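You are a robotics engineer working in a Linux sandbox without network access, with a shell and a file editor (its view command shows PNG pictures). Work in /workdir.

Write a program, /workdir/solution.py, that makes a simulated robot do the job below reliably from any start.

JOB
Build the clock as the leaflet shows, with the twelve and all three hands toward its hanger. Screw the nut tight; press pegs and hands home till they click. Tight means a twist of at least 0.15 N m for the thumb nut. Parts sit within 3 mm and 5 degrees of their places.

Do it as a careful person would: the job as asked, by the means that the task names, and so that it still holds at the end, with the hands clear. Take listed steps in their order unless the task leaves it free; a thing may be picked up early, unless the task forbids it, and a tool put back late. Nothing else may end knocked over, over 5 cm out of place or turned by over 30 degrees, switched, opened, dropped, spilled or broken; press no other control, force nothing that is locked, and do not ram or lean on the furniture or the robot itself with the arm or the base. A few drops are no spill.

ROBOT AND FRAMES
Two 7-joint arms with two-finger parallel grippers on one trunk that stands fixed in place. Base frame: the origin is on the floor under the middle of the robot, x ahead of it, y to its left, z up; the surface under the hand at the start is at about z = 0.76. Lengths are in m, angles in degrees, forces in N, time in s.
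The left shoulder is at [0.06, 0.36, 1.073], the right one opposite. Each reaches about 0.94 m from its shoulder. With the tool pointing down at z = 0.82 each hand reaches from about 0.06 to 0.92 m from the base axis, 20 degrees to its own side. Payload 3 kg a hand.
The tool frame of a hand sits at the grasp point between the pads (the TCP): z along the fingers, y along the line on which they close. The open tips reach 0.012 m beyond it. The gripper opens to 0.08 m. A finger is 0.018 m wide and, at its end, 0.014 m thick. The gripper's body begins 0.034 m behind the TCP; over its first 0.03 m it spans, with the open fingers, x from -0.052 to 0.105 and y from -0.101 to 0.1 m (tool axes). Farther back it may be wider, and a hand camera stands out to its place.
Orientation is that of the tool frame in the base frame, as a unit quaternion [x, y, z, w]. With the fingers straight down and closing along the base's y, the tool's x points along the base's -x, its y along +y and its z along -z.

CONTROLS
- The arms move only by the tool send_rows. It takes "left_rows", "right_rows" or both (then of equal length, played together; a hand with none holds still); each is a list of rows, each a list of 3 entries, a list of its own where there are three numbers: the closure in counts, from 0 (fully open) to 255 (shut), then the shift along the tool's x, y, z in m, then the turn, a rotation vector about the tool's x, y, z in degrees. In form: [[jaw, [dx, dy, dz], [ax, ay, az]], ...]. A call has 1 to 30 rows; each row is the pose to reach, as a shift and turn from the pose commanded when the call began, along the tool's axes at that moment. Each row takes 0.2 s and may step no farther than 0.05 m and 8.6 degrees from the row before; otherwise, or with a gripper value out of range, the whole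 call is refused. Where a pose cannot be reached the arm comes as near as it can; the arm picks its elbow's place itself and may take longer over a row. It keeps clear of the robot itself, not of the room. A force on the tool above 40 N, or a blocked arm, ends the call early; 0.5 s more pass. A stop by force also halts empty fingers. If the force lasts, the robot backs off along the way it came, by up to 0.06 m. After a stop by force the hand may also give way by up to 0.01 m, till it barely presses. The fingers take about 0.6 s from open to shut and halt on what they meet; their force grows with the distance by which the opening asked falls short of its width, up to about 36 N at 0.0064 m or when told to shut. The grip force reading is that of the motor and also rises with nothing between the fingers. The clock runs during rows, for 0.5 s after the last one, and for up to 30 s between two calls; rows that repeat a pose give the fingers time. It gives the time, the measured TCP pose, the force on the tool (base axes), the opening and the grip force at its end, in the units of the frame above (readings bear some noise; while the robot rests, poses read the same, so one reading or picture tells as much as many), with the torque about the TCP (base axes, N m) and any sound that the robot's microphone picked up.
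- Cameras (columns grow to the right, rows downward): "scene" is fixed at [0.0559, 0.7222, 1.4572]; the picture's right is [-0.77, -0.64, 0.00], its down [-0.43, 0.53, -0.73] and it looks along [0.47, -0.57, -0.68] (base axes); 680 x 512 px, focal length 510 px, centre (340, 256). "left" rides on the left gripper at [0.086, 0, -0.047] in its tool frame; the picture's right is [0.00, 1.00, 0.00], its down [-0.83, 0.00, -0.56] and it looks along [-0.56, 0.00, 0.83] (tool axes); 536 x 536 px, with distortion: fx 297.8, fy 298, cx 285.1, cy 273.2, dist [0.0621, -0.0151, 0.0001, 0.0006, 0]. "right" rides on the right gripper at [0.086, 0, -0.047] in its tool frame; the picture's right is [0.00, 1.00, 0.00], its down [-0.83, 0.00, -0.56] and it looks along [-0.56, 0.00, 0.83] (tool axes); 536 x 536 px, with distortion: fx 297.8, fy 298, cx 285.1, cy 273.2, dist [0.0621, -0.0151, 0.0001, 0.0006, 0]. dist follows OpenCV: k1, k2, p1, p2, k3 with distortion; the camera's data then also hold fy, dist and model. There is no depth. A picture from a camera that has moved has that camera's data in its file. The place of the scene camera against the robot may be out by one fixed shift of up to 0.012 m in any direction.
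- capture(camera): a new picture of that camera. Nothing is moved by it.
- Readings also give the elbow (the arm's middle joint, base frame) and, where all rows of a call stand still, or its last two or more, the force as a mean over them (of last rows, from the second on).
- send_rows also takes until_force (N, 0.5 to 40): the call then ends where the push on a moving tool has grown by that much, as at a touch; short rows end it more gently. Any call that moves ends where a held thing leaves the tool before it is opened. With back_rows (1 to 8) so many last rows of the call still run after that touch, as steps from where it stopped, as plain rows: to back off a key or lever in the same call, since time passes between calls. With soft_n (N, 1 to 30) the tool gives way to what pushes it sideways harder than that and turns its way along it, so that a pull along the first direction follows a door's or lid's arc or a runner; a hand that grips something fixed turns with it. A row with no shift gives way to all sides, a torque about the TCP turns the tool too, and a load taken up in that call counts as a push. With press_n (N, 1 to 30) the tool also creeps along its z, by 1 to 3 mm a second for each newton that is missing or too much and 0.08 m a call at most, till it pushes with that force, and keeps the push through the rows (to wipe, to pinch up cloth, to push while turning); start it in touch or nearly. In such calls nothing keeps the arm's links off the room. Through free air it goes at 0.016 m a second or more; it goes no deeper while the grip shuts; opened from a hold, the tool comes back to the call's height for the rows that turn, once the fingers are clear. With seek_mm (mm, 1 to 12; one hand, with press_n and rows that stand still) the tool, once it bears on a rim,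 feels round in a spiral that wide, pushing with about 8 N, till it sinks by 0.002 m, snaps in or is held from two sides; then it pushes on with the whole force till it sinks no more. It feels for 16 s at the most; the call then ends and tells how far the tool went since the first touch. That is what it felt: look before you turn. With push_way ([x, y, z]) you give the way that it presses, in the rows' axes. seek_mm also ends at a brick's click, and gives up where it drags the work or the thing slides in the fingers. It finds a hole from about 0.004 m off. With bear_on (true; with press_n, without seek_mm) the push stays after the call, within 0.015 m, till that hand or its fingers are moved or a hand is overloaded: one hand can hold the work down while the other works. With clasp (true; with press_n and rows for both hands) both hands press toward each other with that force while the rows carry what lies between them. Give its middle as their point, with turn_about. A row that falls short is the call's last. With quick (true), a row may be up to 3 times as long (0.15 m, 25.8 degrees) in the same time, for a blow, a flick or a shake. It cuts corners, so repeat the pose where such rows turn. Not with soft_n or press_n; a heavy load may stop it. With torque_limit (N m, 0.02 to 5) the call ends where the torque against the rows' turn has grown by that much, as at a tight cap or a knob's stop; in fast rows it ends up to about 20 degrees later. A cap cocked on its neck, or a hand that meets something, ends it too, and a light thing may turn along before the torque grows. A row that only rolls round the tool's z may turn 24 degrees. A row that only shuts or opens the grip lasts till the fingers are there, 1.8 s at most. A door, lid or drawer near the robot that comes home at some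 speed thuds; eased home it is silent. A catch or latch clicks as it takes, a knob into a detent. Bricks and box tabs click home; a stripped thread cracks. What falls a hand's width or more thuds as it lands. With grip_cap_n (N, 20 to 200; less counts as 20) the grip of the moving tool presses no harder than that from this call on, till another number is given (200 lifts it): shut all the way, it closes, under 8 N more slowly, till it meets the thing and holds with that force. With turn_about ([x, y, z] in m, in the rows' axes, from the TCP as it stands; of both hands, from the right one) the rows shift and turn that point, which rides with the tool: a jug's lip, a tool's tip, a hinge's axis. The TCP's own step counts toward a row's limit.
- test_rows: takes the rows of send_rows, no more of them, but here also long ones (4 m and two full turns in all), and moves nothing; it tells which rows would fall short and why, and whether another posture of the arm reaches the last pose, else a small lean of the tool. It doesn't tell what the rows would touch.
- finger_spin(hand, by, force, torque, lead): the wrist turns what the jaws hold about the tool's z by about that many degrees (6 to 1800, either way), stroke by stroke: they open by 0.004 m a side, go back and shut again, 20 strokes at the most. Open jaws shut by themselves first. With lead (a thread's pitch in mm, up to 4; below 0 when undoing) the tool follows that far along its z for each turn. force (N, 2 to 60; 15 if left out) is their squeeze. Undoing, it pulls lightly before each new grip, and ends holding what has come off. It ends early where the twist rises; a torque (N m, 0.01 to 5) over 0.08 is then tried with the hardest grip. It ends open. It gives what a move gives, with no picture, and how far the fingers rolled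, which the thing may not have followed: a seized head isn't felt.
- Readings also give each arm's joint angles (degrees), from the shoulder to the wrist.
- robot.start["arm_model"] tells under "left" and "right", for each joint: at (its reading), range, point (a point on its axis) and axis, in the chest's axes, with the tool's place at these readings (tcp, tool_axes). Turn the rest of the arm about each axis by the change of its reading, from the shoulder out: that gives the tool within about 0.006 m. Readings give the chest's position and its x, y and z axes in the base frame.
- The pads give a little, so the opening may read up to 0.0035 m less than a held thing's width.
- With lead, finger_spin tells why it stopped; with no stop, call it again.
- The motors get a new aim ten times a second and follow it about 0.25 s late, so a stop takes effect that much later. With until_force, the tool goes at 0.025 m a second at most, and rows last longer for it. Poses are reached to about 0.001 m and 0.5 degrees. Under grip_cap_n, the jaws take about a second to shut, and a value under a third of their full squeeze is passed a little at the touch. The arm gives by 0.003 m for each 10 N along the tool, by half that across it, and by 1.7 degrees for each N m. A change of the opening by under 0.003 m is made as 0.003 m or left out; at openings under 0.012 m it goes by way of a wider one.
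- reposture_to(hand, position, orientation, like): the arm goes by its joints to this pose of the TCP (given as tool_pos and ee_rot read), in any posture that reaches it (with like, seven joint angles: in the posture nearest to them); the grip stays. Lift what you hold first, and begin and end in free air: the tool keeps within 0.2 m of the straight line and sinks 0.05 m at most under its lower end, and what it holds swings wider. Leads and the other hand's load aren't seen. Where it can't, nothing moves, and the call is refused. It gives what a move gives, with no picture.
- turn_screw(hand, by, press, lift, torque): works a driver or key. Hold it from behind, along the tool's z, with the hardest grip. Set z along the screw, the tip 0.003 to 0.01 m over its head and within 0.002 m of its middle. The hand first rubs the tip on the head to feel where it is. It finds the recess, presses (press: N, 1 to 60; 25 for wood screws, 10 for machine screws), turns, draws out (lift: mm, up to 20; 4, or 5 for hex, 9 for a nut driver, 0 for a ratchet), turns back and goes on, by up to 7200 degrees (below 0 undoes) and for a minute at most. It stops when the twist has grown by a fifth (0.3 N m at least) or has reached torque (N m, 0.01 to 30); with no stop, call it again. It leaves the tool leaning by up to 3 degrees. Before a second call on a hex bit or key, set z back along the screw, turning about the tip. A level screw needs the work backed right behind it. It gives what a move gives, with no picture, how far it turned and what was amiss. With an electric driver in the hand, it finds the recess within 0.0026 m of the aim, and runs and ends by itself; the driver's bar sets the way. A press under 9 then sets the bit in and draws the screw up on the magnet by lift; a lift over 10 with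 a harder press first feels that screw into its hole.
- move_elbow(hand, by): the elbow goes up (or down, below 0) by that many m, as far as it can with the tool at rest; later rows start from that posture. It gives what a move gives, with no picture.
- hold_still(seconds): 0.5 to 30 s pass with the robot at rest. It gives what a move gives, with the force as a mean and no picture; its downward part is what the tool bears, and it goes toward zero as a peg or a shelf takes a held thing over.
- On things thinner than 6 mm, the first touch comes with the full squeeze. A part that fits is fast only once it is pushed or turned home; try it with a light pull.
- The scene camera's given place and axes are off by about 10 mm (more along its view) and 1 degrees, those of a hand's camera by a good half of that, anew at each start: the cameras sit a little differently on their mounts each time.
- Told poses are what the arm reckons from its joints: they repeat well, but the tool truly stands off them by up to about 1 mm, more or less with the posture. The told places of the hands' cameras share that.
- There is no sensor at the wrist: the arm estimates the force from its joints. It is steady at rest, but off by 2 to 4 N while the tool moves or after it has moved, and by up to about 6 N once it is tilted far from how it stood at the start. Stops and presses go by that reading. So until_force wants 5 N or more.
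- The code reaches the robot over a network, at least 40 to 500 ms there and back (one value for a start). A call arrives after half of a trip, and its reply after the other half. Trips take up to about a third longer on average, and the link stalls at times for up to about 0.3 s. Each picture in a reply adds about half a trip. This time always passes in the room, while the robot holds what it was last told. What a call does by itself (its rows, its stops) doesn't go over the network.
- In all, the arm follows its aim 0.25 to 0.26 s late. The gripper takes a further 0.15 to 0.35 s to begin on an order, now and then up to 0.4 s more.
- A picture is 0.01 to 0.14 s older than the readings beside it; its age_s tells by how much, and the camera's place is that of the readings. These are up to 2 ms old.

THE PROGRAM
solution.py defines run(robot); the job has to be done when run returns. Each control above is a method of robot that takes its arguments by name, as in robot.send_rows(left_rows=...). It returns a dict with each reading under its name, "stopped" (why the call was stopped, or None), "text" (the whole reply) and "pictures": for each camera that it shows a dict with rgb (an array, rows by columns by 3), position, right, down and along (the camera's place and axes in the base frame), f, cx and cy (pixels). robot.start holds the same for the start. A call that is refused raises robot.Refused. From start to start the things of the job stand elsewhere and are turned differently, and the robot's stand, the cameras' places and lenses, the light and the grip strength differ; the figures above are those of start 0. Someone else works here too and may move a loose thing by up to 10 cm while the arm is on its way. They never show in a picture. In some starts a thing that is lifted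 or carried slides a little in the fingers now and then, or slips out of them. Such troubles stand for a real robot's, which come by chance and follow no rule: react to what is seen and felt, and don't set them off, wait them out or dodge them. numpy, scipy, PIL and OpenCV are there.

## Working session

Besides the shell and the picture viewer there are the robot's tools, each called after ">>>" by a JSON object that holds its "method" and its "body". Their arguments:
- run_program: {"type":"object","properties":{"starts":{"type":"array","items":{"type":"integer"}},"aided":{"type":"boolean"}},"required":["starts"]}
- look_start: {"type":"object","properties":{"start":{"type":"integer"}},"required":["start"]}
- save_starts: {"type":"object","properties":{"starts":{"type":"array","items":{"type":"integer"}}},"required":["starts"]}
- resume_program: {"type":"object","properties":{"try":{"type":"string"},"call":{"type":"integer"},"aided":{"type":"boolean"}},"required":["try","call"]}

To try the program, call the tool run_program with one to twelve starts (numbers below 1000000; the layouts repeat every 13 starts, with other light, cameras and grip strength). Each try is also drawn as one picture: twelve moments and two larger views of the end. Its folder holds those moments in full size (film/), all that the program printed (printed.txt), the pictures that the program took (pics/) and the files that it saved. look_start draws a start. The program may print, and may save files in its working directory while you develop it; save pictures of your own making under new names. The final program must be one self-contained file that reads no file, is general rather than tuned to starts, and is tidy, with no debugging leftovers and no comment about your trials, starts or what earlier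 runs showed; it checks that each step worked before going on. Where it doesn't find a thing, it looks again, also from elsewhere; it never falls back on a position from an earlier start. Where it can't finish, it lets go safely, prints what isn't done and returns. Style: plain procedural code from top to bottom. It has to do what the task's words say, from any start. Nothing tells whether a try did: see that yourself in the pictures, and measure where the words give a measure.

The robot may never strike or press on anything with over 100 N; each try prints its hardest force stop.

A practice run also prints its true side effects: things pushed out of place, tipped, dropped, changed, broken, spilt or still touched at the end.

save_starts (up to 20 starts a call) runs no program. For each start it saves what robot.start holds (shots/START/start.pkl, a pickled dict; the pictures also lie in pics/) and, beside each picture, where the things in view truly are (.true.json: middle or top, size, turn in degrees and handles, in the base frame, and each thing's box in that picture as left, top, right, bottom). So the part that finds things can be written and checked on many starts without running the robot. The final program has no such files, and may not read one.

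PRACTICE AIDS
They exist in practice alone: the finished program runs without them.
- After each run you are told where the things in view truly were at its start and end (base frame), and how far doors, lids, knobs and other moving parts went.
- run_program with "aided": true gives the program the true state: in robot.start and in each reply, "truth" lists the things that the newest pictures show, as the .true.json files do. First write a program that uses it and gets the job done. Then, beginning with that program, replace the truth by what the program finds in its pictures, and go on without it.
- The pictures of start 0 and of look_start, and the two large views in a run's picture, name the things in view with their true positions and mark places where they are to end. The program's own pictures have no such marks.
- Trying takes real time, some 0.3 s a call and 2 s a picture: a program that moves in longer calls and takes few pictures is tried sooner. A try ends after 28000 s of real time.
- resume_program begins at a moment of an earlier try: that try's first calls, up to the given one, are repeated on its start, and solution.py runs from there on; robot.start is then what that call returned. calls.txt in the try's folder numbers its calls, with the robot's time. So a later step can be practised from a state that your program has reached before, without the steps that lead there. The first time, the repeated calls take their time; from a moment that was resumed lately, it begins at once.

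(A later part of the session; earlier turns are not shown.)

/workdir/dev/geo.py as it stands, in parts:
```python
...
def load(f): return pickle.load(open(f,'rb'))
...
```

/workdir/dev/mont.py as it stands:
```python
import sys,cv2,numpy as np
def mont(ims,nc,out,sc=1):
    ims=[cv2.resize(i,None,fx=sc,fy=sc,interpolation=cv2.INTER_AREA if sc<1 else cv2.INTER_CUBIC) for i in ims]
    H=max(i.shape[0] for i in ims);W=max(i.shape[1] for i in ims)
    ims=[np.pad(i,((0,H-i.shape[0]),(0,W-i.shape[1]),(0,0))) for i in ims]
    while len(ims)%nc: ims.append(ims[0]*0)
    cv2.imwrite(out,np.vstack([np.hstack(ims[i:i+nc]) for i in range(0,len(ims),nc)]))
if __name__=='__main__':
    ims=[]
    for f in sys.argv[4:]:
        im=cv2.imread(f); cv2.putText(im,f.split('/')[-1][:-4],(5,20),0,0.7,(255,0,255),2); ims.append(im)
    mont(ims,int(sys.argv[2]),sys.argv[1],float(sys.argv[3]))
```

View /tmp/a.png

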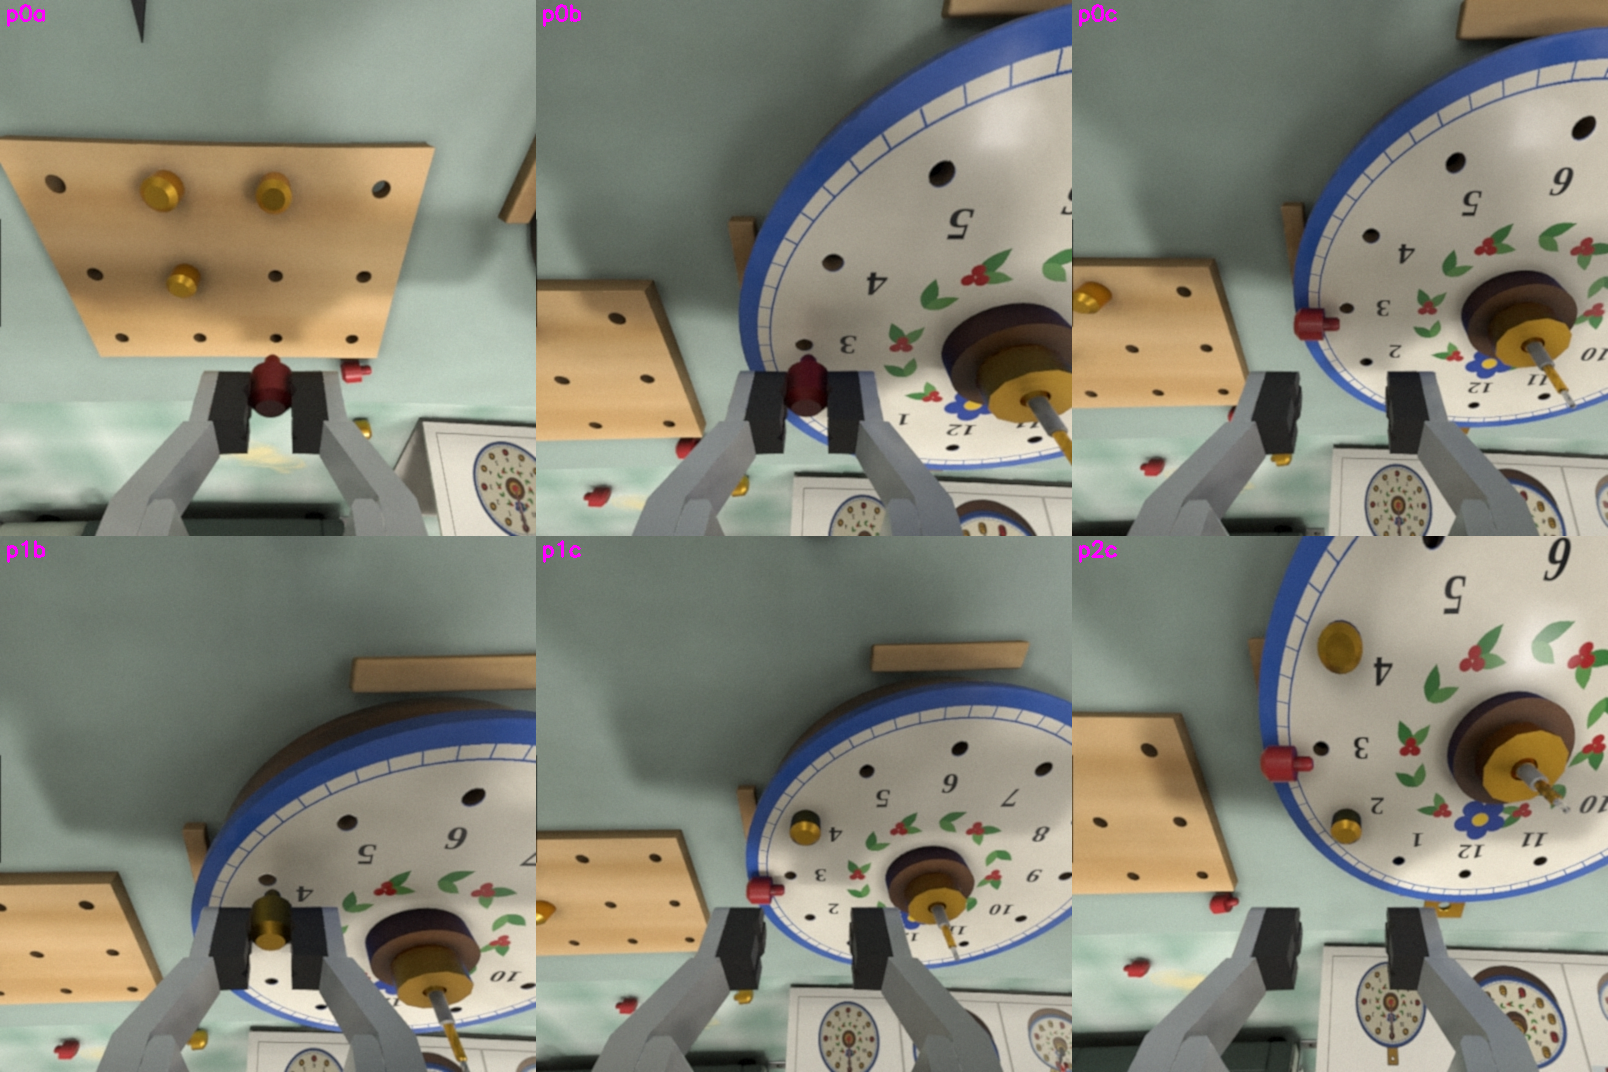

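```bash
cd /workdir; python - <<'EOF'
import json,glob
seen={}
for s in range(13):
    for f in glob.glob(f'shots/{s}/**/*.true.json',recursive=True):
        d=json.load(open(f))
        th=d if isinstance(d,list) else d.get('things',d)
        for t in th:
            if t['name'] not in seen:
                seen[t['name']]=1; print(s,{k:v for k,v in t.items() if k!='box'})
import pickle
for f in glob.glob('runs/0*/*.pkl'):
    p=pickle.load(open(f,'rb'))
    for t in p.get('truth') or []:
        if t['name'] not in seen:
            seen[t['name']]=1; print(f,{k:v for k,v in t.items() if k!='box'})
p=pickle.load(open('runs/014_start13/p0a.pkl','rb')); print({k:v for k,v in p.items() if k not in('rgb','truth')})
EOF
tail -2 runs/014_start13/calls.txt
```

```text
0 {'name': 'rubber washer', 'centre': [0.495, -0.27, 0.779], 'size': [0.026, 0.026, 0.003], 'yaw': -90.0, 'tilt': 0, 'foot_top_z': [0.778, 0.781]}
0 {'name': 'clock dial', 'centre': [0.474, 0.387, 0.778], 'size': [0.19, 0.19, 0.018], 'yaw': 38.0, 'tilt': 0, 'foot_top_z': [0.769, 0.787]}
0 {'name': 'brass washer', 'centre': [0.435, -0.27, 0.779], 'size': [0.024, 0.024, 0.002], 'yaw': -90.0, 'tilt': 0, 'foot_top_z': [0.778, 0.78]}
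0 {'name': 'thumb nut', 'centre': [0.525, -0.315, 0.773], 'size': [0.027, 0.027, 0.009], 'yaw': -42.0, 'tilt': 0, 'foot_top_z': [0.769, 0.778]}
0 {'name': 'gold hour peg', 'centre': [0.273, 0.043, 0.776], 'size': [0.014, 0.014, 0.019], 'yaw': 66.0, 'tilt': 90, 'foot_top_z': [0.769, 0.783]}
0 {'name': 'red hour peg', 'centre': [0.48, -0.103, 0.781], 'size': [0.014, 0.014, 0.019], 'yaw': -90.0, 'tilt': 0, 'foot_top_z': [0.771, 0.79]}
runs/004_start11/R2.pkl {'name': 'hour hand', 'centre': [0.505, -0.061, 0.773], 'size': [0.015, 0.058, 0.009], 'yaw': -180.0, 'tilt': 0, 'foot_top_z': [0.769, 0.778]}
runs/004_start11/R2.pkl {'name': 'minute hand', 'centre': [0.407, -0.098, 0.766], 'size': [0.015, 0.088, 0.009], 'yaw': 94.0, 'tilt': 90, 'foot_top_z': [0.756, 0.775]}
runs/004_start11/R2.pkl {'name': 'second hand', 'centre': [0.443, 0.338, 0.774], 'size': [0.013, 0.091, 0.01], 'yaw': -8.0, 'tilt': 0, 'foot_top_z': [0.769, 0.779]}
runs/014_start13/p2a.pkl {'name': 'clock work board', 'centre': [0.435, 0.1, 0.777], 'size': [0.84, 0.33, 0.034], 'yaw': -90.0, 'tilt': 0, 'foot_top_z': [0.76, 0.794]}
runs/014_start13/p2a.pkl {'name': 'clock case', 'centre': [0.441, 0.1, 0.81], 'size': [0.182, 0.219, 0.083], 'yaw': -90.0, 'tilt': 0, 'foot_top_z': [0.769, 0.852]}
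runs/014_start13/p2a.pkl {'name': 'drying box door', 'centre': [0.801, -0.176, 0.887], 'handles': [[0.76, -0.286, 0.887]], 'moves': 'turns', 'axis': [0.0, 0.0, -1.0], 'pivot': [0.796, -0.032, 0.776], 'now': 0.0, 'shut_open': [0.0, 110.0]}
runs/014_start13/p1a.pkl {'name': 'paint cup', 'centre': [0.72, 0.5, 0.79], 'size': [0.064, 0.062, 0.06], 'yaw': -90.0, 'tilt': 0, 'foot_top_z': [0.76, 0.82]}
runs/014_start13/p2b.pkl {'name': 'clock leaflet', 'centre': [0.733, 0.219, 0.893], 'size': [0.42, 0.193, 0.265], 'yaw': -92.0, 'tilt': 0, 'foot_top_z': [0.76, 1.025]}
{'position': array([ 0.3944, -0.1028,  0.8962]), 'right': array([-0.0041,  1.    , -0.0049]), 'down': array([0.8246, 0.0062, 0.5656]), 'along': array([ 0.5656, -0.0017, -0.8246]), 'f': 297.8, 'cx': 285.1, 'cy': 273.2, 'fy': 298.0, 'dist': array([ 0.0621, -0.0151,  0.0001,  0.0006,  0.    ]), 'model': 'radial', 'age_s': 0.035, 'tcp': array([ 0.4799, -0.1027,  0.8505]), 'R': array([[-0.99999   , -0.00399394,  0.00201197],
       [-0.00400594,  0.999974  , -0.00599592],
       [-0.00198797, -0.00600392, -0.99998   ]]), 'gap': 0.0129}
105 324.9 s capture
106 325.1 s capture
```

```bash
cd /workdir; cat > dev/lib1.py <<'EOF'
import numpy as np, cv2, pickle, time
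from scipy.spatial.transform import Rotation as Rot
DOWN=np.diag([-1.,1.,-1.])
S={}
def Rz(a): return Rot.from_euler('z',a,degrees=True).as_matrix()
def Ry(a): return Rot.from_euler('y',a,degrees=True).as_matrix()
def Rx(a): return Rot.from_euler('x',a,degrees=True).as_matrix()
def ori(a): return Rz(a[0])@DOWN@Ry(a[1])@Rx(a[2])
def note(r): S['r']={**S['r'],**r}; return r
def pose(h):
    r=S['r']; return np.array(r[h+'_tool_pos']),Rot.from_quat(r[h+'_ee_rot']).as_matrix()
def angles(R,near):
    y,p,r=Rot.from_matrix(R@DOWN).as_euler('ZYX',degrees=True)
    return np.array([near+(y-near+180)%360-180,p,-r])
def sync(h,near=None):
    p,R=pose(h); S[h]['p']=p; S[h]['a']=angles(R,S[h]['a'][0] if near is None else near)
def init(robot,jaws=(0,0),yaws=(0,0)):
    S['robot']=robot; S['r']=robot.start
    for h,j,y in zip(('left','right'),jaws,yaws): S[h]={'jaw':j}; sync(h,y)
def cnt(gap): return int(round(255*(1-gap/0.08)))
def move(h,p,a=None,jaw=None,step=0.04,astep=8,n=0,**kw):
    A=S[h]
    if jaw is not None: A['jaw']=jaw
    p=np.array(p,float); a=A['a'] if a is None else np.array((list(a)+[0,0])[:3],float)
    N=int(max(1,n,np.ceil(np.linalg.norm(p-A['p'])/step),np.ceil(np.linalg.norm(a-A['a'])/astep)))
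    path=[(A['p']+(p-A['p'])*k/N,A['a']+(a-A['a'])*k/N) for k in range(1,N+1)]
    for i in range(0,N,20):
        R0=ori(A['a']); part=path[i:i+20]
        rows=[[A['jaw'],(R0.T@(q-A['p'])).tolist(),Rot.from_matrix(R0.T@ori(b)).as_rotvec(degrees=True).tolist()] for q,b in part]
        r=note(S['robot'].send_rows(**{h+'_rows':rows},**kw))
        A['p'],A['a']=part[-1]
        if r['stopped'] or 'press_n' in kw: sync(h); break
    return r
def grip(h,jaw,**kw): return move(h,S[h]['p'],jaw=jaw,**kw)
def still(t=0.5): return note(S['robot'].hold_still(seconds=t))
def err(h):
    p,R=pose(h); return ((p-S[h]['p'])*1000).round(1),Rot.from_matrix(R@ori(S[h]['a']).T).as_rotvec(degrees=True).round(2)
def snd(r): return [l[:170] for l in r['text'].split('\n') if not any(l.startswith(k) for k in ('left','right','chest','time','stops so'))]
def sh(h,tag=''):
    r=S['r']; print(tag,r['time'],r[h+'_tool_pos'],'F',r[h+'_force'],'gap',r[h+'_finger_gap'],snd(r))
def snap(h,name=None):
    r=note(S['robot'].capture(camera=h)); pic=dict(r['pictures'][h])
    if h!='scene': pic['tcp'],pic['R']=pose(h); pic['gap']=S['r'][h+'_finger_gap']; pic['cmd']=(S[h]['p'],S[h]['a'])
    pic['truth']=r.get('truth')
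    if name: pickle.dump(pic,open(name+'.pkl','wb')); cv2.imwrite(name+'.png',pic['rgb'][...,::-1])
    return pic
def look_at(h,target,dist,a,**kw):
    R=ori((list(a)+[0,0])[:3]); cam=np.array(target)-R@np.array([-0.562,0,0.827])*dist
    return move(h,cam-R@np.array([0.086,0,-0.047]),a,**kw)
def tr(*names,cam='right',zmin=0,q=False):
    r=note(S['robot'].capture(camera=cam)); o=[(t['name'],t['centre'],t['yaw'],t['tilt']) for t in r['truth'] if any(n in t['name'] for n in names) and t['centre'][2]>zmin and 'yaw' in t]
    if not q: print(o)
    return o
def up(p,z): return np.array([p[0],p[1],z])
EOF
cat > dev/e13.py <<'EOF'
def run(robot):
    init(robot,(cnt(.06),cnt(.028)))
    still(1); sync('left'); sync('right')
    rng=np.random.default_rng(0)
    for h,c in (('right',[0.5,-0.2,0.9]),('left',[0.5,0.35,0.9])):
        for i in range(7):
            p=np.array(c)+rng.uniform(-1,1,3)*[.08,.08,.03] if i%2==0 else S[h]['p']+rng.uniform(-1,1,3)*[.002,.002,.01]
            a=[rng.uniform(-80,80),0,0] if i%2==0 else None
            move(h,p,a); e0=err(h); still(0.5); e1=err(h); pic=snap(h); still(2); e2=err(h)
            R=ori(S[h]['a']); print(h,*e0,'|',e1[0],'|',*e2,'cam',((R.T@(pic['position']-pose(h)[0])-[.086,0,-.047])*1000).round(1))
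EOF
cat dev/lib1.py dev/e13.py > solution.py
```

```text
(no output)
```

>>> {"method": "resume_program", "body": {"try": "014_start13", "call": 104, "aided": true}}

```text
start 13: the program ran to its end; ended at 415 s after 57 calls; force stops 4, the hardest at 40 N; side effects: clock peg11 on the floor; picture: runs/015_start13/film.png
truly, at the start (base frame, m): rubber washer middle [0.495, -0.27, 0.779], turned -90.0 degrees; clock dial middle [0.474, 0.387, 0.778], turned 38.0 degrees; brass washer middle [0.435, -0.27, 0.779], turned -90.0 degrees; thumb nut middle [0.525, -0.315, 0.773], turned -42.0 degrees; gold hour peg middle [0.273, 0.043, 0.776], turned 66.0 degrees; gold hour peg middle [0.64, -0.036, 0.767], turned 102.0 degrees; red hour peg middle [0.48, -0.103, 0.781], turned -90.0 degrees; gold hour peg middle [0.436, -0.147, 0.781], turned -90.0 degrees; gold hour peg middle [0.482, -0.363, 0.767], turned 45.0 degrees; red hour peg middle [0.414, -0.352, 0.767], turned 88.0 degrees; gold hour peg middle [0.48, -0.147, 0.781], turned -90.0 degrees; gold hour peg middle [0.436, -0.103, 0.781], turned -90.0 degrees; red hour peg middle [0.654, -0.159, 0.767], turned 81.0 degrees; gold hour peg middle [0.39, -0.228, 0.776], turned 107.0 degrees; gold hour peg middle [0.272, -0.12, 0.776], turned 137.0 degrees; red hour peg middle [0.551, -0.053, 0.776], turned -2.0 degrees
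truly, at the end (base frame, m): clock dial middle [0.421, 0.101, 0.807], turned -90.0 degrees; thumb nut middle [0.421, 0.1, 0.822], turned -64.0 degrees; gold hour peg middle [0.274, 0.046, 0.776], turned 67.0 degrees; gold hour peg middle [0.436, -0.147, 0.781], turned -90.0 degrees; red hour peg middle [0.414, -0.352, 0.767], turned 88.0 degrees; gold hour peg middle [0.481, -0.147, 0.781], turned -88.0 degrees; gold hour peg middle [0.436, -0.103, 0.781], turned -90.0 degrees; red hour peg middle [0.654, -0.159, 0.767], turned 81.0 degrees; gold hour peg middle [0.388, -0.224, 0.776], turned 111.0 degrees; red hour peg middle [0.554, -0.052, 0.776], turned 10.0 degrees; hour hand middle [0.272, -0.047, 0.773], turned -173.0 degrees; minute hand middle [0.347, -0.141, 0.773], turned -99.0 degrees; second hand middle [0.29, 0.454, 0.774], turned -17.0 degrees; clock case middle [0.439, 0.1, 0.81], turned -90.0 degrees; clock work board middle [0.435, 0.1, 0.777], turned -90.0 degrees; paint cup middle [0.72, 0.5, 0.79], turned -90.0 degrees
truly, parts that move: drying box door turns from 0 (shut) to 110 (open) degrees: 0 at the start, 0 to 0 on the way, 0 at the end
right [ 0.8 -0.2  1.5] [-0.38 -0.29  0.02] | [0.8 0.3 1.4] | [0.8 0.3 1.4] [-0.38 -0.29  0.27] cam [ 0.  -0.2  2.1]
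right [1.2 0.4 1.3] [-0.38 -0.29  0.27] | [1.1 0.3 1.2] | [1.1 0.3 1.2] [-0.38 -0.29  0.27] cam [ 0.1 -0.1  2. ]
right [0.8 1.  1.7] [-0.31 -0.15  0.39] | [0.6 0.9 1.5] | [0.6 0.9 1.5] [-0.31 -0.15  0.03] cam [-0.8 -0.5  1. ]
right [0.3 0.5 1.4] [-0.31 -0.15  0.03] | [0.4 0.4 1.5] | [0.4 0.4 1.5] [-0.31 -0.15  0.03] cam [-0.5 -0.7  1.1]
right [1.1 0.8 1.8] [-0.22 -0.13  0.02] | [1.1 0.9 1.8] | [1.1 0.9 1.8] [-0.22 -0.13  0.25] cam [-0.8 -0.4  1.4]
right [1.  0.8 1.9] [-0.22 -0.13  0.25] | [1.1 0.8 1.9] | [1.1 0.8 1.9] [-0.22 -0.13  0.25] cam [-0.9 -0.4  1.5]
right [1.3 0.2 0.8] [-0.55 -0.2   0.29] | [1.1 0.1 0.9] | [1.1 0.1 0.9] [-0.45 -0.07  0.29] cam [-1.  -0.3  1.2]
left [0.4 0.1 0.2] [-0.25  0.05  0.44] | [ 0.2 -0.1  0.1] | [ 0.2 -0.1  0.1] [-0.22 -0.06  0.11] cam [-0.8 -0.1 -1.4]
left [-0.5 -0.7  0.3] [-0.22 -0.06  0.11] | [-0.5 -0.7  0.3] | [-0.5 -0.7  0.3] [-0.22 -0.06  0.11] cam [-0.8 -0.3 -1.5]
left [-0.  -0.2  0.3] [0.14 0.08 0.09] | [-0.  -0.2  0.2] | [ 0.1 -0.2  0.2] [0.06 0.22 0.23] cam [-1.  -0.4 -1.5]
left [-0.4  0.  -0. ] [0.06 0.22 0.09] | [-0.4 -0.2 -0.1] | [-0.4 -0.2 -0.1] [0.06 0.22 0.23] cam [-0.7 -0.2 -1.4]
left [0.1 0.1 0.3] [-0.02  0.11  0.09] | [0.2 0.1 0.3] | [0.2 0.1 0.3] [ 0.    0.   -0.03] cam [-0.4 -0.  -1.4]
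left [-0.4  0.1 -0.1] [ 0.    0.   -0.16] | [-0.5 -0.  -0. ] | [-0.5 -0.  -0. ] [ 0.    0.   -0.16] cam [-0.8 -0.  -1.4]
left [0.1 0.5 0.5] [0.   0.   0.27] | [0.1 0.5 0.5] | [0.1 0.5 0.5] [0.   0.   0.01] cam [-0.5 -0.5 -1.3]
```

```bash
cd /workdir; cat runs/015*/printed.txt
```

```text
right [ 0.8 -0.2  1.5] [-0.38 -0.29  0.02] | [0.8 0.3 1.4] | [0.8 0.3 1.4] [-0.38 -0.29  0.27] cam [ 0.  -0.2  2.1]
right [1.2 0.4 1.3] [-0.38 -0.29  0.27] | [1.1 0.3 1.2] | [1.1 0.3 1.2] [-0.38 -0.29  0.27] cam [ 0.1 -0.1  2. ]
right [0.8 1.  1.7] [-0.31 -0.15  0.39] | [0.6 0.9 1.5] | [0.6 0.9 1.5] [-0.31 -0.15  0.03] cam [-0.8 -0.5  1. ]
right [0.3 0.5 1.4] [-0.31 -0.15  0.03] | [0.4 0.4 1.5] | [0.4 0.4 1.5] [-0.31 -0.15  0.03] cam [-0.5 -0.7  1.1]
right [1.1 0.8 1.8] [-0.22 -0.13  0.02] | [1.1 0.9 1.8] | [1.1 0.9 1.8] [-0.22 -0.13  0.25] cam [-0.8 -0.4  1.4]
right [1.  0.8 1.9] [-0.22 -0.13  0.25] | [1.1 0.8 1.9] | [1.1 0.8 1.9] [-0.22 -0.13  0.25] cam [-0.9 -0.4  1.5]
right [1.3 0.2 0.8] [-0.55 -0.2   0.29] | [1.1 0.1 0.9] | [1.1 0.1 0.9] [-0.45 -0.07  0.29] cam [-1.  -0.3  1.2]
left [0.4 0.1 0.2] [-0.25  0.05  0.44] | [ 0.2 -0.1  0.1] | [ 0.2 -0.1  0.1] [-0.22 -0.06  0.11] cam [-0.8 -0.1 -1.4]
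left [-0.5 -0.7  0.3] [-0.22 -0.06  0.11] | [-0.5 -0.7  0.3] | [-0.5 -0.7  0.3] [-0.22 -0.06  0.11] cam [-0.8 -0.3 -1.5]
left [-0.  -0.2  0.3] [0.14 0.08 0.09] | [-0.  -0.2  0.2] | [ 0.1 -0.2  0.2] [0.06 0.22 0.23] cam [-1.  -0.4 -1.5]
left [-0.4  0.  -0. ] [0.06 0.22 0.09] | [-0.4 -0.2 -0.1] | [-0.4 -0.2 -0.1] [0.06 0.22 0.23] cam [-0.7 -0.2 -1.4]
left [0.1 0.1 0.3] [-0.02  0.11  0.09] | [0.2 0.1 0.3] | [0.2 0.1 0.3] [ 0.    0.   -0.03] cam [-0.4 -0.  -1.4]
left [-0.4  0.1 -0.1] [ 0.    0.   -0.16] | [-0.5 -0.  -0. ] | [-0.5 -0.  -0. ] [ 0.    0.   -0.16] cam [-0.8 -0.  -1.4]
left [0.1 0.5 0.5] [0.   0.   0.27] | [0.1 0.5 0.5] | [0.1 0.5 0.5] [0.   0.   0.01] cam [-0.5 -0.5 -1.3]
```

```bash
cd /workdir; python - <<'EOF'
s=open('dev/lib1.py').read()
s=s.replace("""        if r['stopped'] or 'press_n' in kw: sync(h); break
""","""        if r['stopped'] or 'press_n' in kw: sync(h); break
        q,R=pose(h); g=1 if np.linalg.norm(q-A['p'])>0.002 else 0.5
        A['p']=A['p']+g*(q-A['p']); A['a']=A['a']+0.5*(angles(R,A['a'][0])-A['a'])
""")
s=s.replace("p=np.array(p,float); a=A['a'] if a is None else","p=np.array(p,float); a=A.get('want',A['a']) if a is None else")
s=s.replace("    N=int(max(1,n,","    A['want']=a\n    N=int(max(1,n,")
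s=s.replace("def grip(h,jaw,**kw): return move(h,S[h]['p'],jaw=jaw,**kw)","""def grip(h,jaw,**kw):
    S[h]['jaw']=jaw; return note(S['robot'].send_rows(**{h+'_rows':[[jaw,[0,0,0],[0,0,0]]]},**kw))
def push(h,n=3,**kw):
    r=note(S['robot'].send_rows(**{h+'_rows':[[S[h]['jaw'],[0,0,0],[0,0,0]]]*n},**kw)); sync(h); sh(h,str(kw)); return r""")
open('dev/lib1.py','w').write(s)
EOF
cat > dev/e14.py <<'EOF'
def run(robot):
    init(robot,(cnt(.06),cnt(.028)))
    h='right'
    SH=np.array(tr('thumb')[0][1])
    P=np.array([0.436,-0.103,0])
    move(h,up(P,0.88),[0]); move(h,up(P,0.81)+[0.003,0,0]); move(h,up(P,0.7935)+[0.003,0,0]); grip(h,255); sh(h,'grip'); move(h,up(P,0.83)+[0.003,0,0]); sh(h); tr('gold',zmin=0.8); snap(h,'g0')
    move(h,up(P,0.7935)+[0.003,0,0],until_force=8); grip(h,cnt(.028)); move(h,up(P,0.88))
    for name,hub,d,zt,off in (('hour hand',[0.2694,-0.0257],-83,0.838,0.001),('minute hand',[0.311,-0.1353],-9,0.847,0.0015)):
        yaw=d+180
        move(h,up(hub,0.88),[yaw],jaw=cnt(.028)); move(h,up(hub,0.84)); snap(h,name[0]+'0'); move(h,up(hub,0.80)); snap(h,name[0]+'1'); move(h,up(hub,0.7835))
        grip(h,255); sh(h,'grip'); move(h,up(hub,0.88)); snap(h,name[0]+'2'); tr(name)
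        Q=SH+[off,0,0]
        move(h,up(Q,0.88),[180]); move(h,up(Q,0.870)); snap(h,name[0]+'3'); tr(name)
        move(h,up(Q,zt-0.009+0.0145-0.003),step=0.002,until_force=6); sh(h,'touch'); tr(name)
        push(h,press_n=18,seek_mm=3); tr(name)
        grip(h,cnt(.028)); move(h,up(Q,0.89)); tr(name,'thumb'); snap(h,name[0]+'4')
EOF
cat dev/lib1.py dev/e14.py > solution.py
```

```text
(no output)
```

>>> {"method": "resume_program", "body": {"try": "013_start13", "call": 53, "aided": true}}

```text
start 13: the program ran to its end; ended at 314 s after 55 calls; force stops 0; side effects: clock peg11 on the floor; picture: runs/016_start13/film.png
truly, at the start (base frame, m): rubber washer middle [0.495, -0.27, 0.779], turned -90.0 degrees; clock dial middle [0.474, 0.387, 0.778], turned 38.0 degrees; brass washer middle [0.435, -0.27, 0.779], turned -90.0 degrees; thumb nut middle [0.525, -0.315, 0.773], turned -42.0 degrees; gold hour peg middle [0.273, 0.043, 0.776], turned 66.0 degrees; gold hour peg middle [0.64, -0.036, 0.767], turned 102.0 degrees; red hour peg middle [0.48, -0.103, 0.781], turned -90.0 degrees; gold hour peg middle [0.436, -0.147, 0.781], turned -90.0 degrees; gold hour peg middle [0.482, -0.363, 0.767], turned 45.0 degrees; red hour peg middle [0.414, -0.352, 0.767], turned 88.0 degrees; gold hour peg middle [0.48, -0.147, 0.781], turned -90.0 degrees; gold hour peg middle [0.436, -0.103, 0.781], turned -90.0 degrees; red hour peg middle [0.654, -0.159, 0.767], turned 81.0 degrees; gold hour peg middle [0.39, -0.228, 0.776], turned 107.0 degrees; gold hour peg middle [0.272, -0.12, 0.776], turned 137.0 degrees; red hour peg middle [0.551, -0.053, 0.776], turned -2.0 degrees
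truly, at the end (base frame, m): clock dial middle [0.421, 0.1, 0.807], turned -90.0 degrees; thumb nut middle [0.42, 0.099, 0.822], turned -64.0 degrees; gold hour peg middle [0.274, 0.046, 0.776], turned 67.0 degrees; gold hour peg middle [0.436, -0.147, 0.781], turned -90.0 degrees; red hour peg middle [0.414, -0.352, 0.767], turned 88.0 degrees; gold hour peg middle [0.435, -0.103, 0.781], turned -91.0 degrees; gold hour peg middle [0.388, -0.224, 0.776], turned 111.0 degrees; red hour peg middle [0.554, -0.052, 0.776], turned 10.0 degrees; hour hand middle [0.44, 0.092, 0.832], turned -110.0 degrees; minute hand middle [0.456, 0.093, 0.84], turned -100.0 degrees; second hand middle [0.29, 0.454, 0.774], turned -17.0 degrees; clock case middle [0.439, 0.099, 0.81], turned -90.0 degrees; clock work board middle [0.435, 0.1, 0.777], turned -90.0 degrees; clock leaflet middle [0.733, 0.219, 0.893], turned -92.0 degrees; paint cup middle [0.72, 0.5, 0.79], turned -90.0 degrees; glue bowl middle [0.72, 0.615, 0.78], turned -90.0 degrees
truly, parts that move: drying box door turns from 0 (shut) to 110 (open) degrees: 0 at the start, 0 to 0 on the way, 0 at the end
[('thumb nut', [0.423, 0.1, 0.822], -64.0, 0)]
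grip 263.3 [0.4397, -0.1032, 0.7932] F [1.3, 0.1, -0.1] gap 0.0129 []
 264.2 [0.4388, -0.1035, 0.83] F [1.6, -0.3, -0.7] gap 0.0129 []
[('gold hour peg', [0.435, -0.103, 0.818], -90.0, 0)]
grip 277.2 [0.2694, -0.0253, 0.7836] F [0.3, -0.4, 1.2] gap 0.0143 []
[('hour hand', [0.271, -0.048, 0.872], -176.0, 1)]
[('hour hand', [0.446, 0.099, 0.862], -92.0, 1)]
touch 284.9 [0.4235, 0.1001, 0.8642] F [-0.6, -0.7, 1.5] gap 0.0143 ["stopped in row 5 (right hand): the force on the tool changed by as much as was asked; the commanded pose now lies on the row's line, as far along as the tool got"]
[('hour hand', [0.446, 0.099, 0.857], -92.0, 1)]
{'press_n': 18, 'seek_mm': 3} 288.6 [0.4234, 0.0991, 0.8424] F [-1.1, -2.0, 2.3] gap 0.0133 ['the right tool went since the first touch: [-0.0004, -0.0008, -0.0216]', 'stopped in row 3 (right hand): it sank and bears again, or is held from two sides; the commanded pose is now the measured one']
[('hour hand', [0.443, 0.091, 0.832], -114.0, 8)]
[('thumb nut', [0.423, 0.099, 0.822], -64.0, 0), ('hour hand', [0.441, 0.089, 0.832], -120.0, 6)]
grip 298.0 [0.3111, -0.1353, 0.783] F [0.7, -0.2, 1.1] gap 0.0143 []
[('minute hand', [0.347, -0.141, 0.871], -99.0, 1)]
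[('minute hand', [0.461, 0.1, 0.861], -90.0, 1)]
touch 304.5 [0.4244, 0.1001, 0.8658] F [-0.1, -0.9, 1.6] gap 0.0143 ["stopped in row 5 (right hand): the force on the tool changed by as much as was asked; the commanded pose now lies on the row's line, as far along as the tool got"]
[('minute hand', [0.461, 0.1, 0.857], -90.0, 1)]
{'press_n': 18, 'seek_mm': 3} 311.4 [0.4208, 0.0996, 0.849] F [1.0, -0.3, 1.3] gap 0.014 ['the right tool went since the first touch: [-0.004, -0.0007, -0.0168]', 'stopped in row 3 (right hand): it sank and bears again, or is held from two sides; the commanded pose is now the measured one']
[('minute hand', [0.456, 0.093, 0.843], -100.0, 1)]
[('thumb nut', [0.42, 0.099, 0.822], -64.0, 0), ('minute hand', [0.456, 0.093, 0.84], -100.0, 6)]
```

```bash
cd /workdir; cat runs/016*/printed.txt | head -12; cd runs/016*; python ../../dev/mont.py /tmp/a.png 4 0.75 g0.png h1.png h3.png h4.png m0.png m1.png m3.png m4.png
```

```text
[('thumb nut', [0.423, 0.1, 0.822], -64.0, 0)]
grip 263.3 [0.4397, -0.1032, 0.7932] F [1.3, 0.1, -0.1] gap 0.0129 []
 264.2 [0.4388, -0.1035, 0.83] F [1.6, -0.3, -0.7] gap 0.0129 []
[('gold hour peg', [0.435, -0.103, 0.818], -90.0, 0)]
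grip 277.2 [0.2694, -0.0253, 0.7836] F [0.3, -0.4, 1.2] gap 0.0143 []
[('hour hand', [0.271, -0.048, 0.872], -176.0, 1)]
[('hour hand', [0.446, 0.099, 0.862], -92.0, 1)]
touch 284.9 [0.4235, 0.1001, 0.8642] F [-0.6, -0.7, 1.5] gap 0.0143 ["stopped in row 5 (right hand): the force on the tool changed by as much as was asked; the commanded pose now lies on the row's line, as far along as the tool got"]
[('hour hand', [0.446, 0.099, 0.857], -92.0, 1)]
{'press_n': 18, 'seek_mm': 3} 288.6 [0.4234, 0.0991, 0.8424] F [-1.1, -2.0, 2.3] gap 0.0133 ['the right tool went since the first touch: [-0.0004, -0.0008, -0.0216]', 'stopped in row 3 (right hand): it sank and bears again, or is held from two sides; the commanded pose is now the measured one']
[('hour hand', [0.443, 0.091, 0.832], -114.0, 8)]
[('thumb nut', [0.423, 0.099, 0.822], -64.0, 0), ('hour hand', [0.441, 0.089, 0.832], -120.0, 6)]
```

View /tmp/a.png

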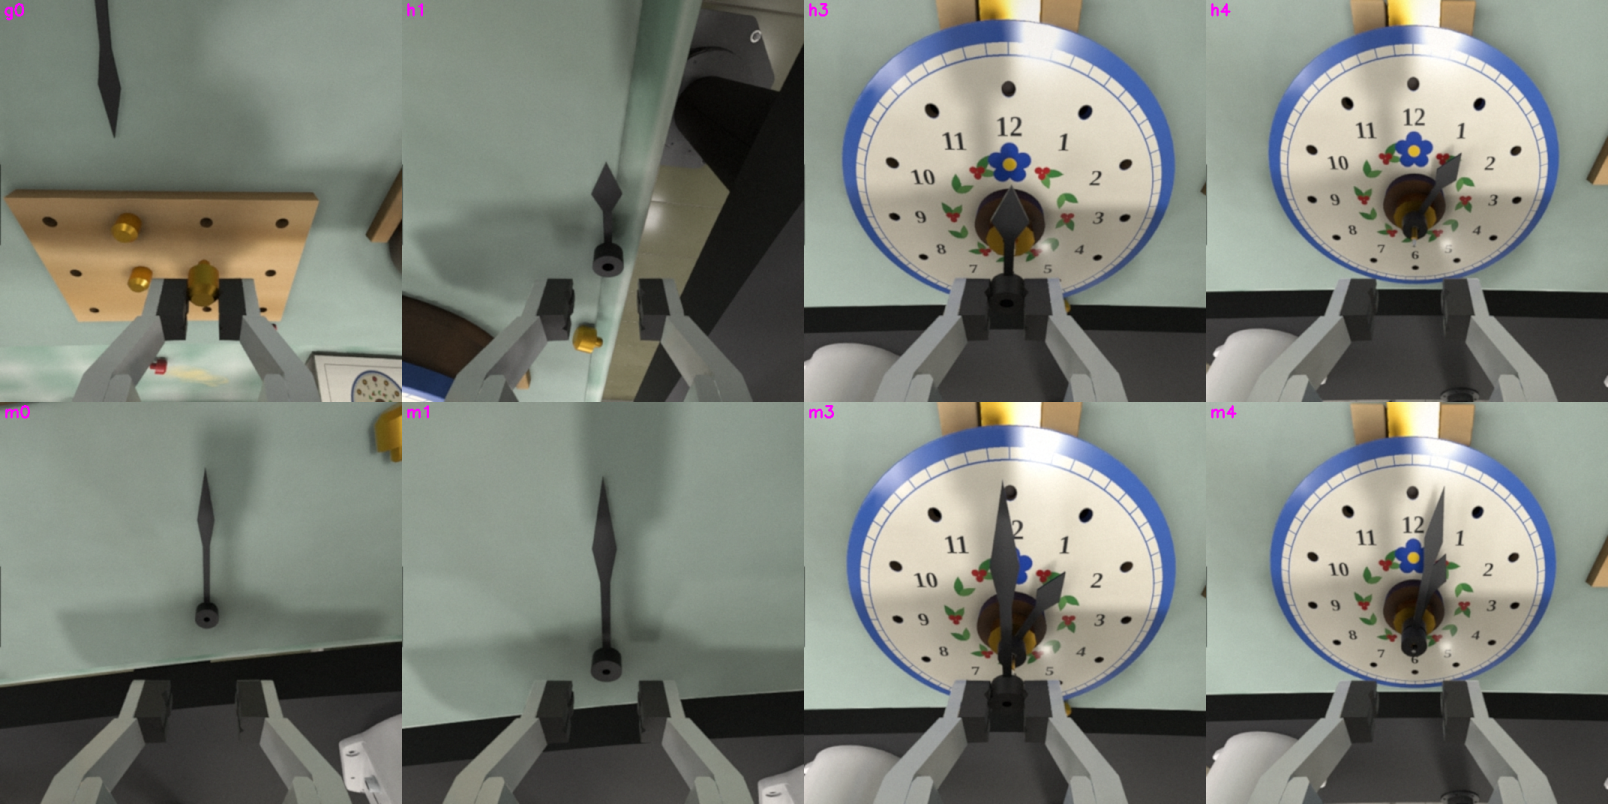

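```bash
cd /workdir; python - <<'EOF'
import sys; sys.path.insert(0,'dev')
from geo import *; from mont import mont
ims=[]
for f,b in (('runs/016_start13/h1.png',(225,280,325,380)),('runs/016_start13/m1.png',(225,290,325,390)),('runs/016_start13/h3.png',(225,330,325,430)),('runs/016_start13/h4.png',(230,230,330,330)),('runs/016_start13/m4.png',(230,260,330,360)),('runs/012_start13/n2.png',(225,350,325,450))):
    im=cv2.imread(f)[b[1]:b[3],b[0]:b[2]]; im=(255*(im/255.)**0.55).astype(np.uint8); ims.append(im)
mont(ims,3,'/tmp/a.png',5)
im=cv2.imread('runs/002_start0/leaf.png'); cv2.imwrite('/tmp/b.png',cv2.resize(im,None,fx=2.4,fy=2.4,interpolation=cv2.INTER_CUBIC))
EOF
```

```text
(no output)
```

View /tmp/a.png

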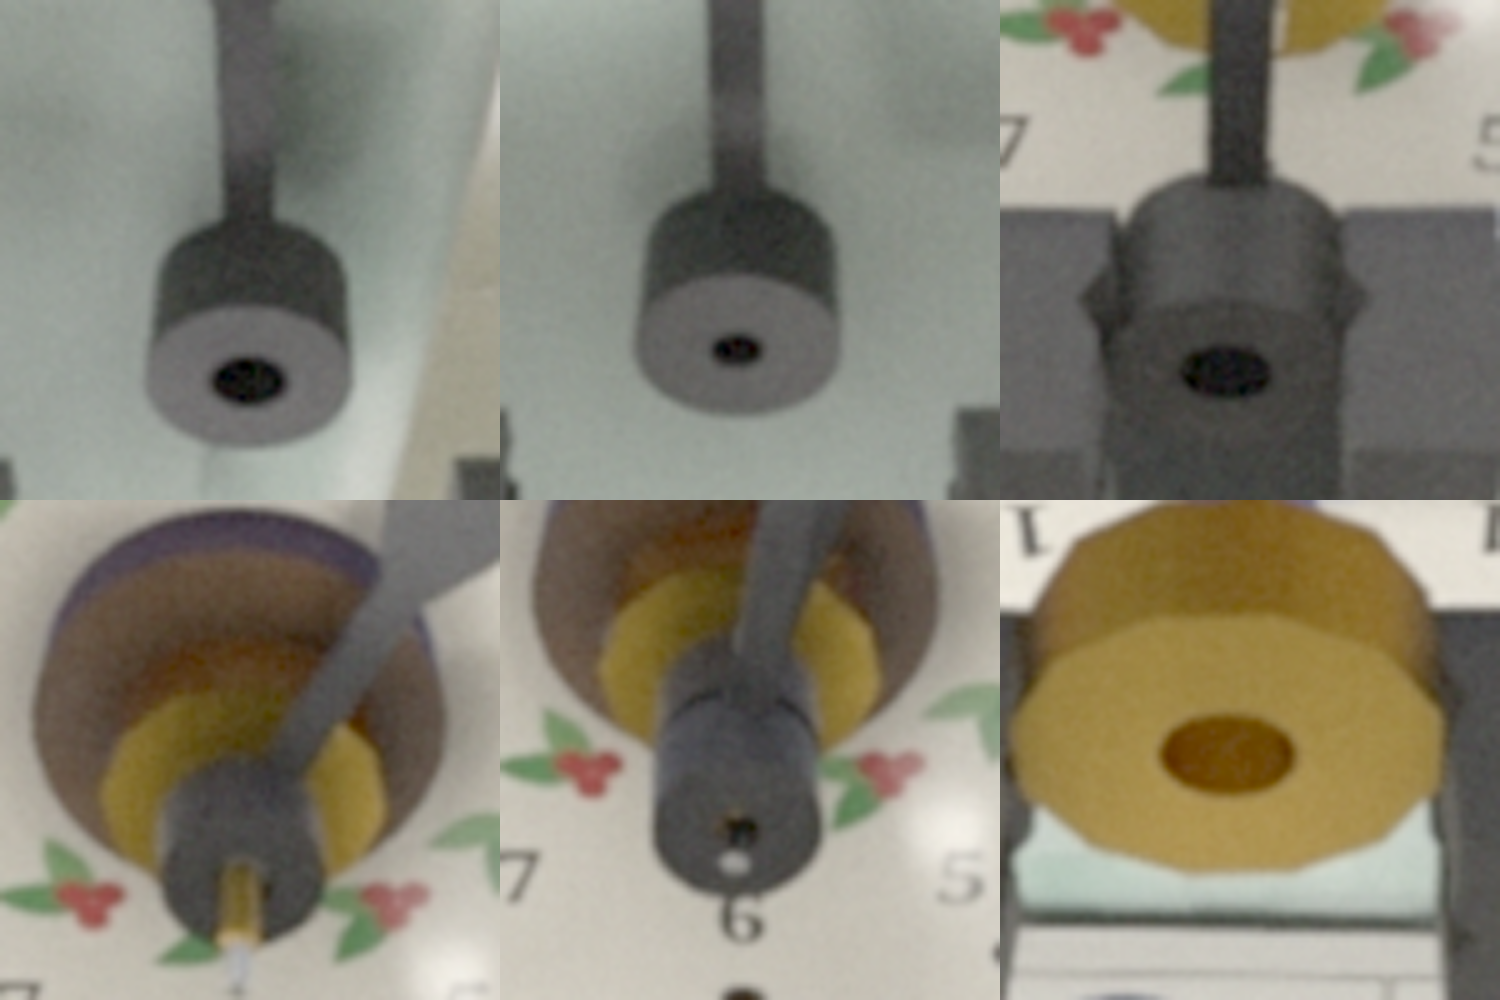

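View /tmp/b.png

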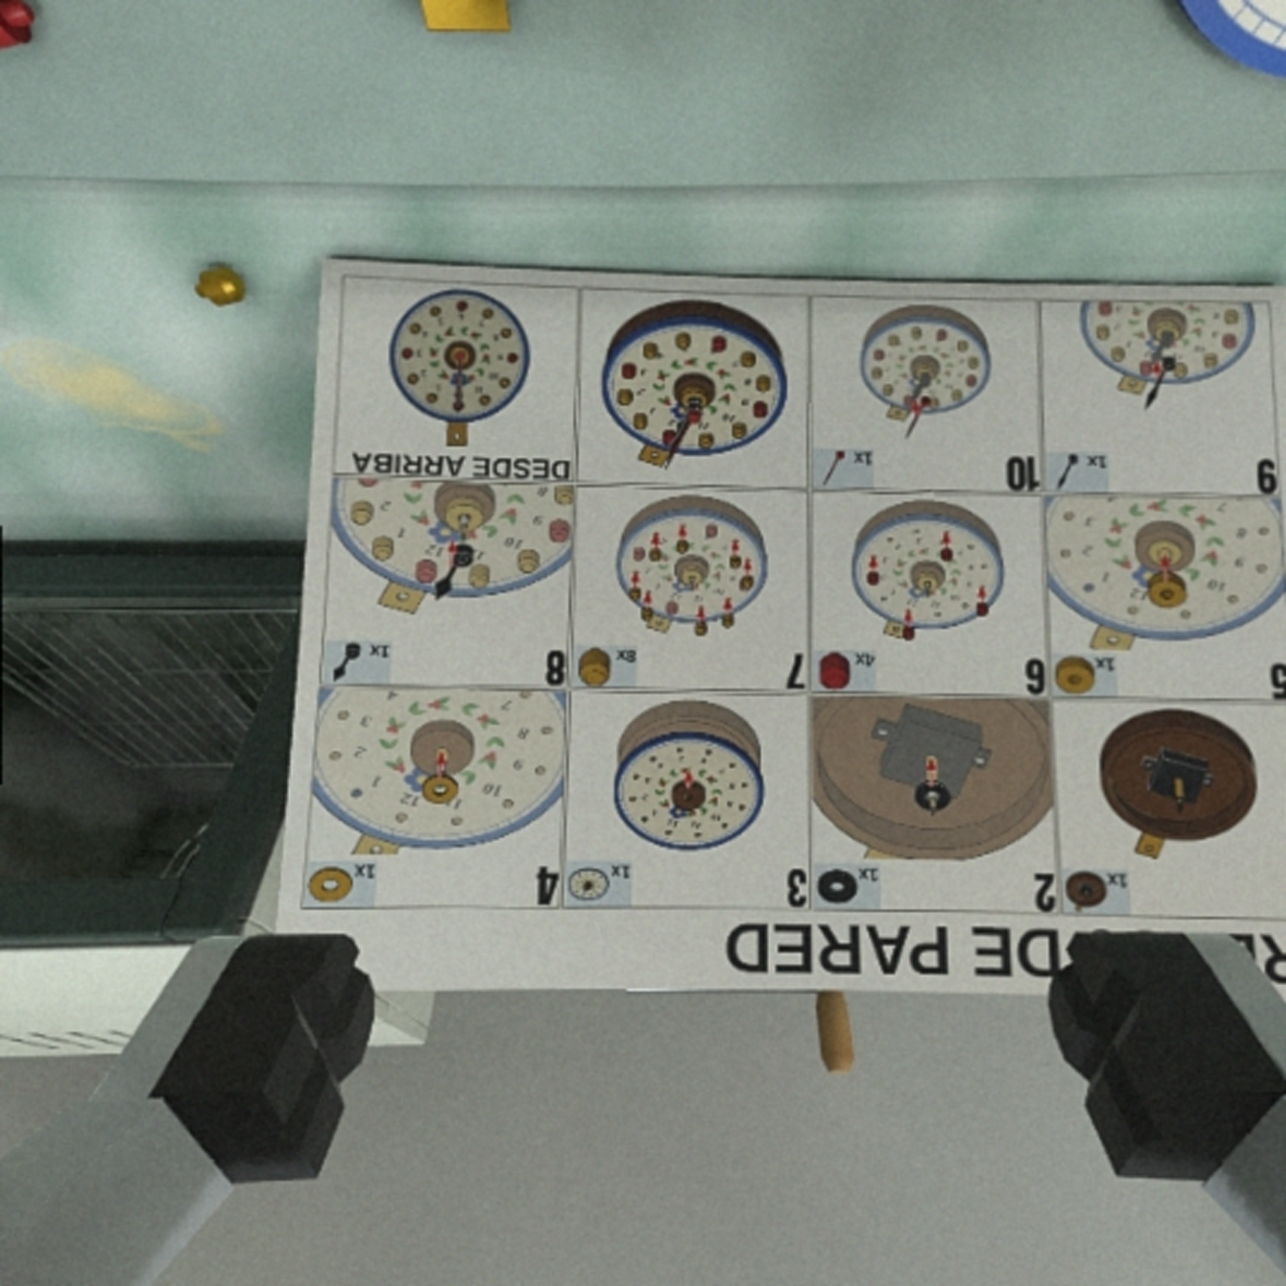

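```bash
cd /workdir; cat > dev/e15.py <<'EOF'
def run(robot):
    init(robot,(cnt(.06),cnt(.028)))
    h='right'
    SH=np.array([0.4225,0.0995,0])
    for name,hub,d,zt in (('hour hand',[0.2690,-0.0260],-83,0.838),('minute hand',[0.311,-0.1353],-9,0.847)):
        yaw=d if d>-60 else d+15
        if name[0]=='m': yaw=d+15
        move(h,up(hub,0.88),[yaw],jaw=cnt(.028)); move(h,up(hub,0.80)); snap(h,name[0]+'1'); move(h,up(hub,0.7835))
        grip(h,255); sh(h,'grip'); move(h,up(hub,0.88)); tr(name)
        move(h,up(SH,0.88),[yaw-d]); move(h,up(SH,0.870)); snap(h,name[0]+'3'); tr(name)
        z=0.87;best=np.zeros(3)
        for k,o in enumerate([(0,0),(-.8,0),(0,-.8),(.8,0),(0,.8),(-1.5,0),(-1,-1),(1,-1),(-1,1)]):
            Q=SH+best+np.array([o[0],o[1],0])/1000
            move(h,up(Q,z)); r=move(h,up(Q,zt-0.009+0.0145-0.003),step=0.002,until_force=5); z1=pose(h)[0][2]
            print(o,pose(h)[0],S['r'][h+'_force'],bool(r['stopped']),[s for s in snd(r) if 'heard' in s]); z=z1+0.003
            if z1<zt+0.011: break
        tr(name); snap(h,name[0]+'4')
        for f in (8,14,22): push(h,8,press_n=f); tr(name)
        grip(h,cnt(.028)); move(h,up(Q,0.89)); tr(name,'thumb'); snap(h,name[0]+'5')
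EOF
cat dev/lib1.py dev/e15.py > solution.py
```

```text
(no output)
```

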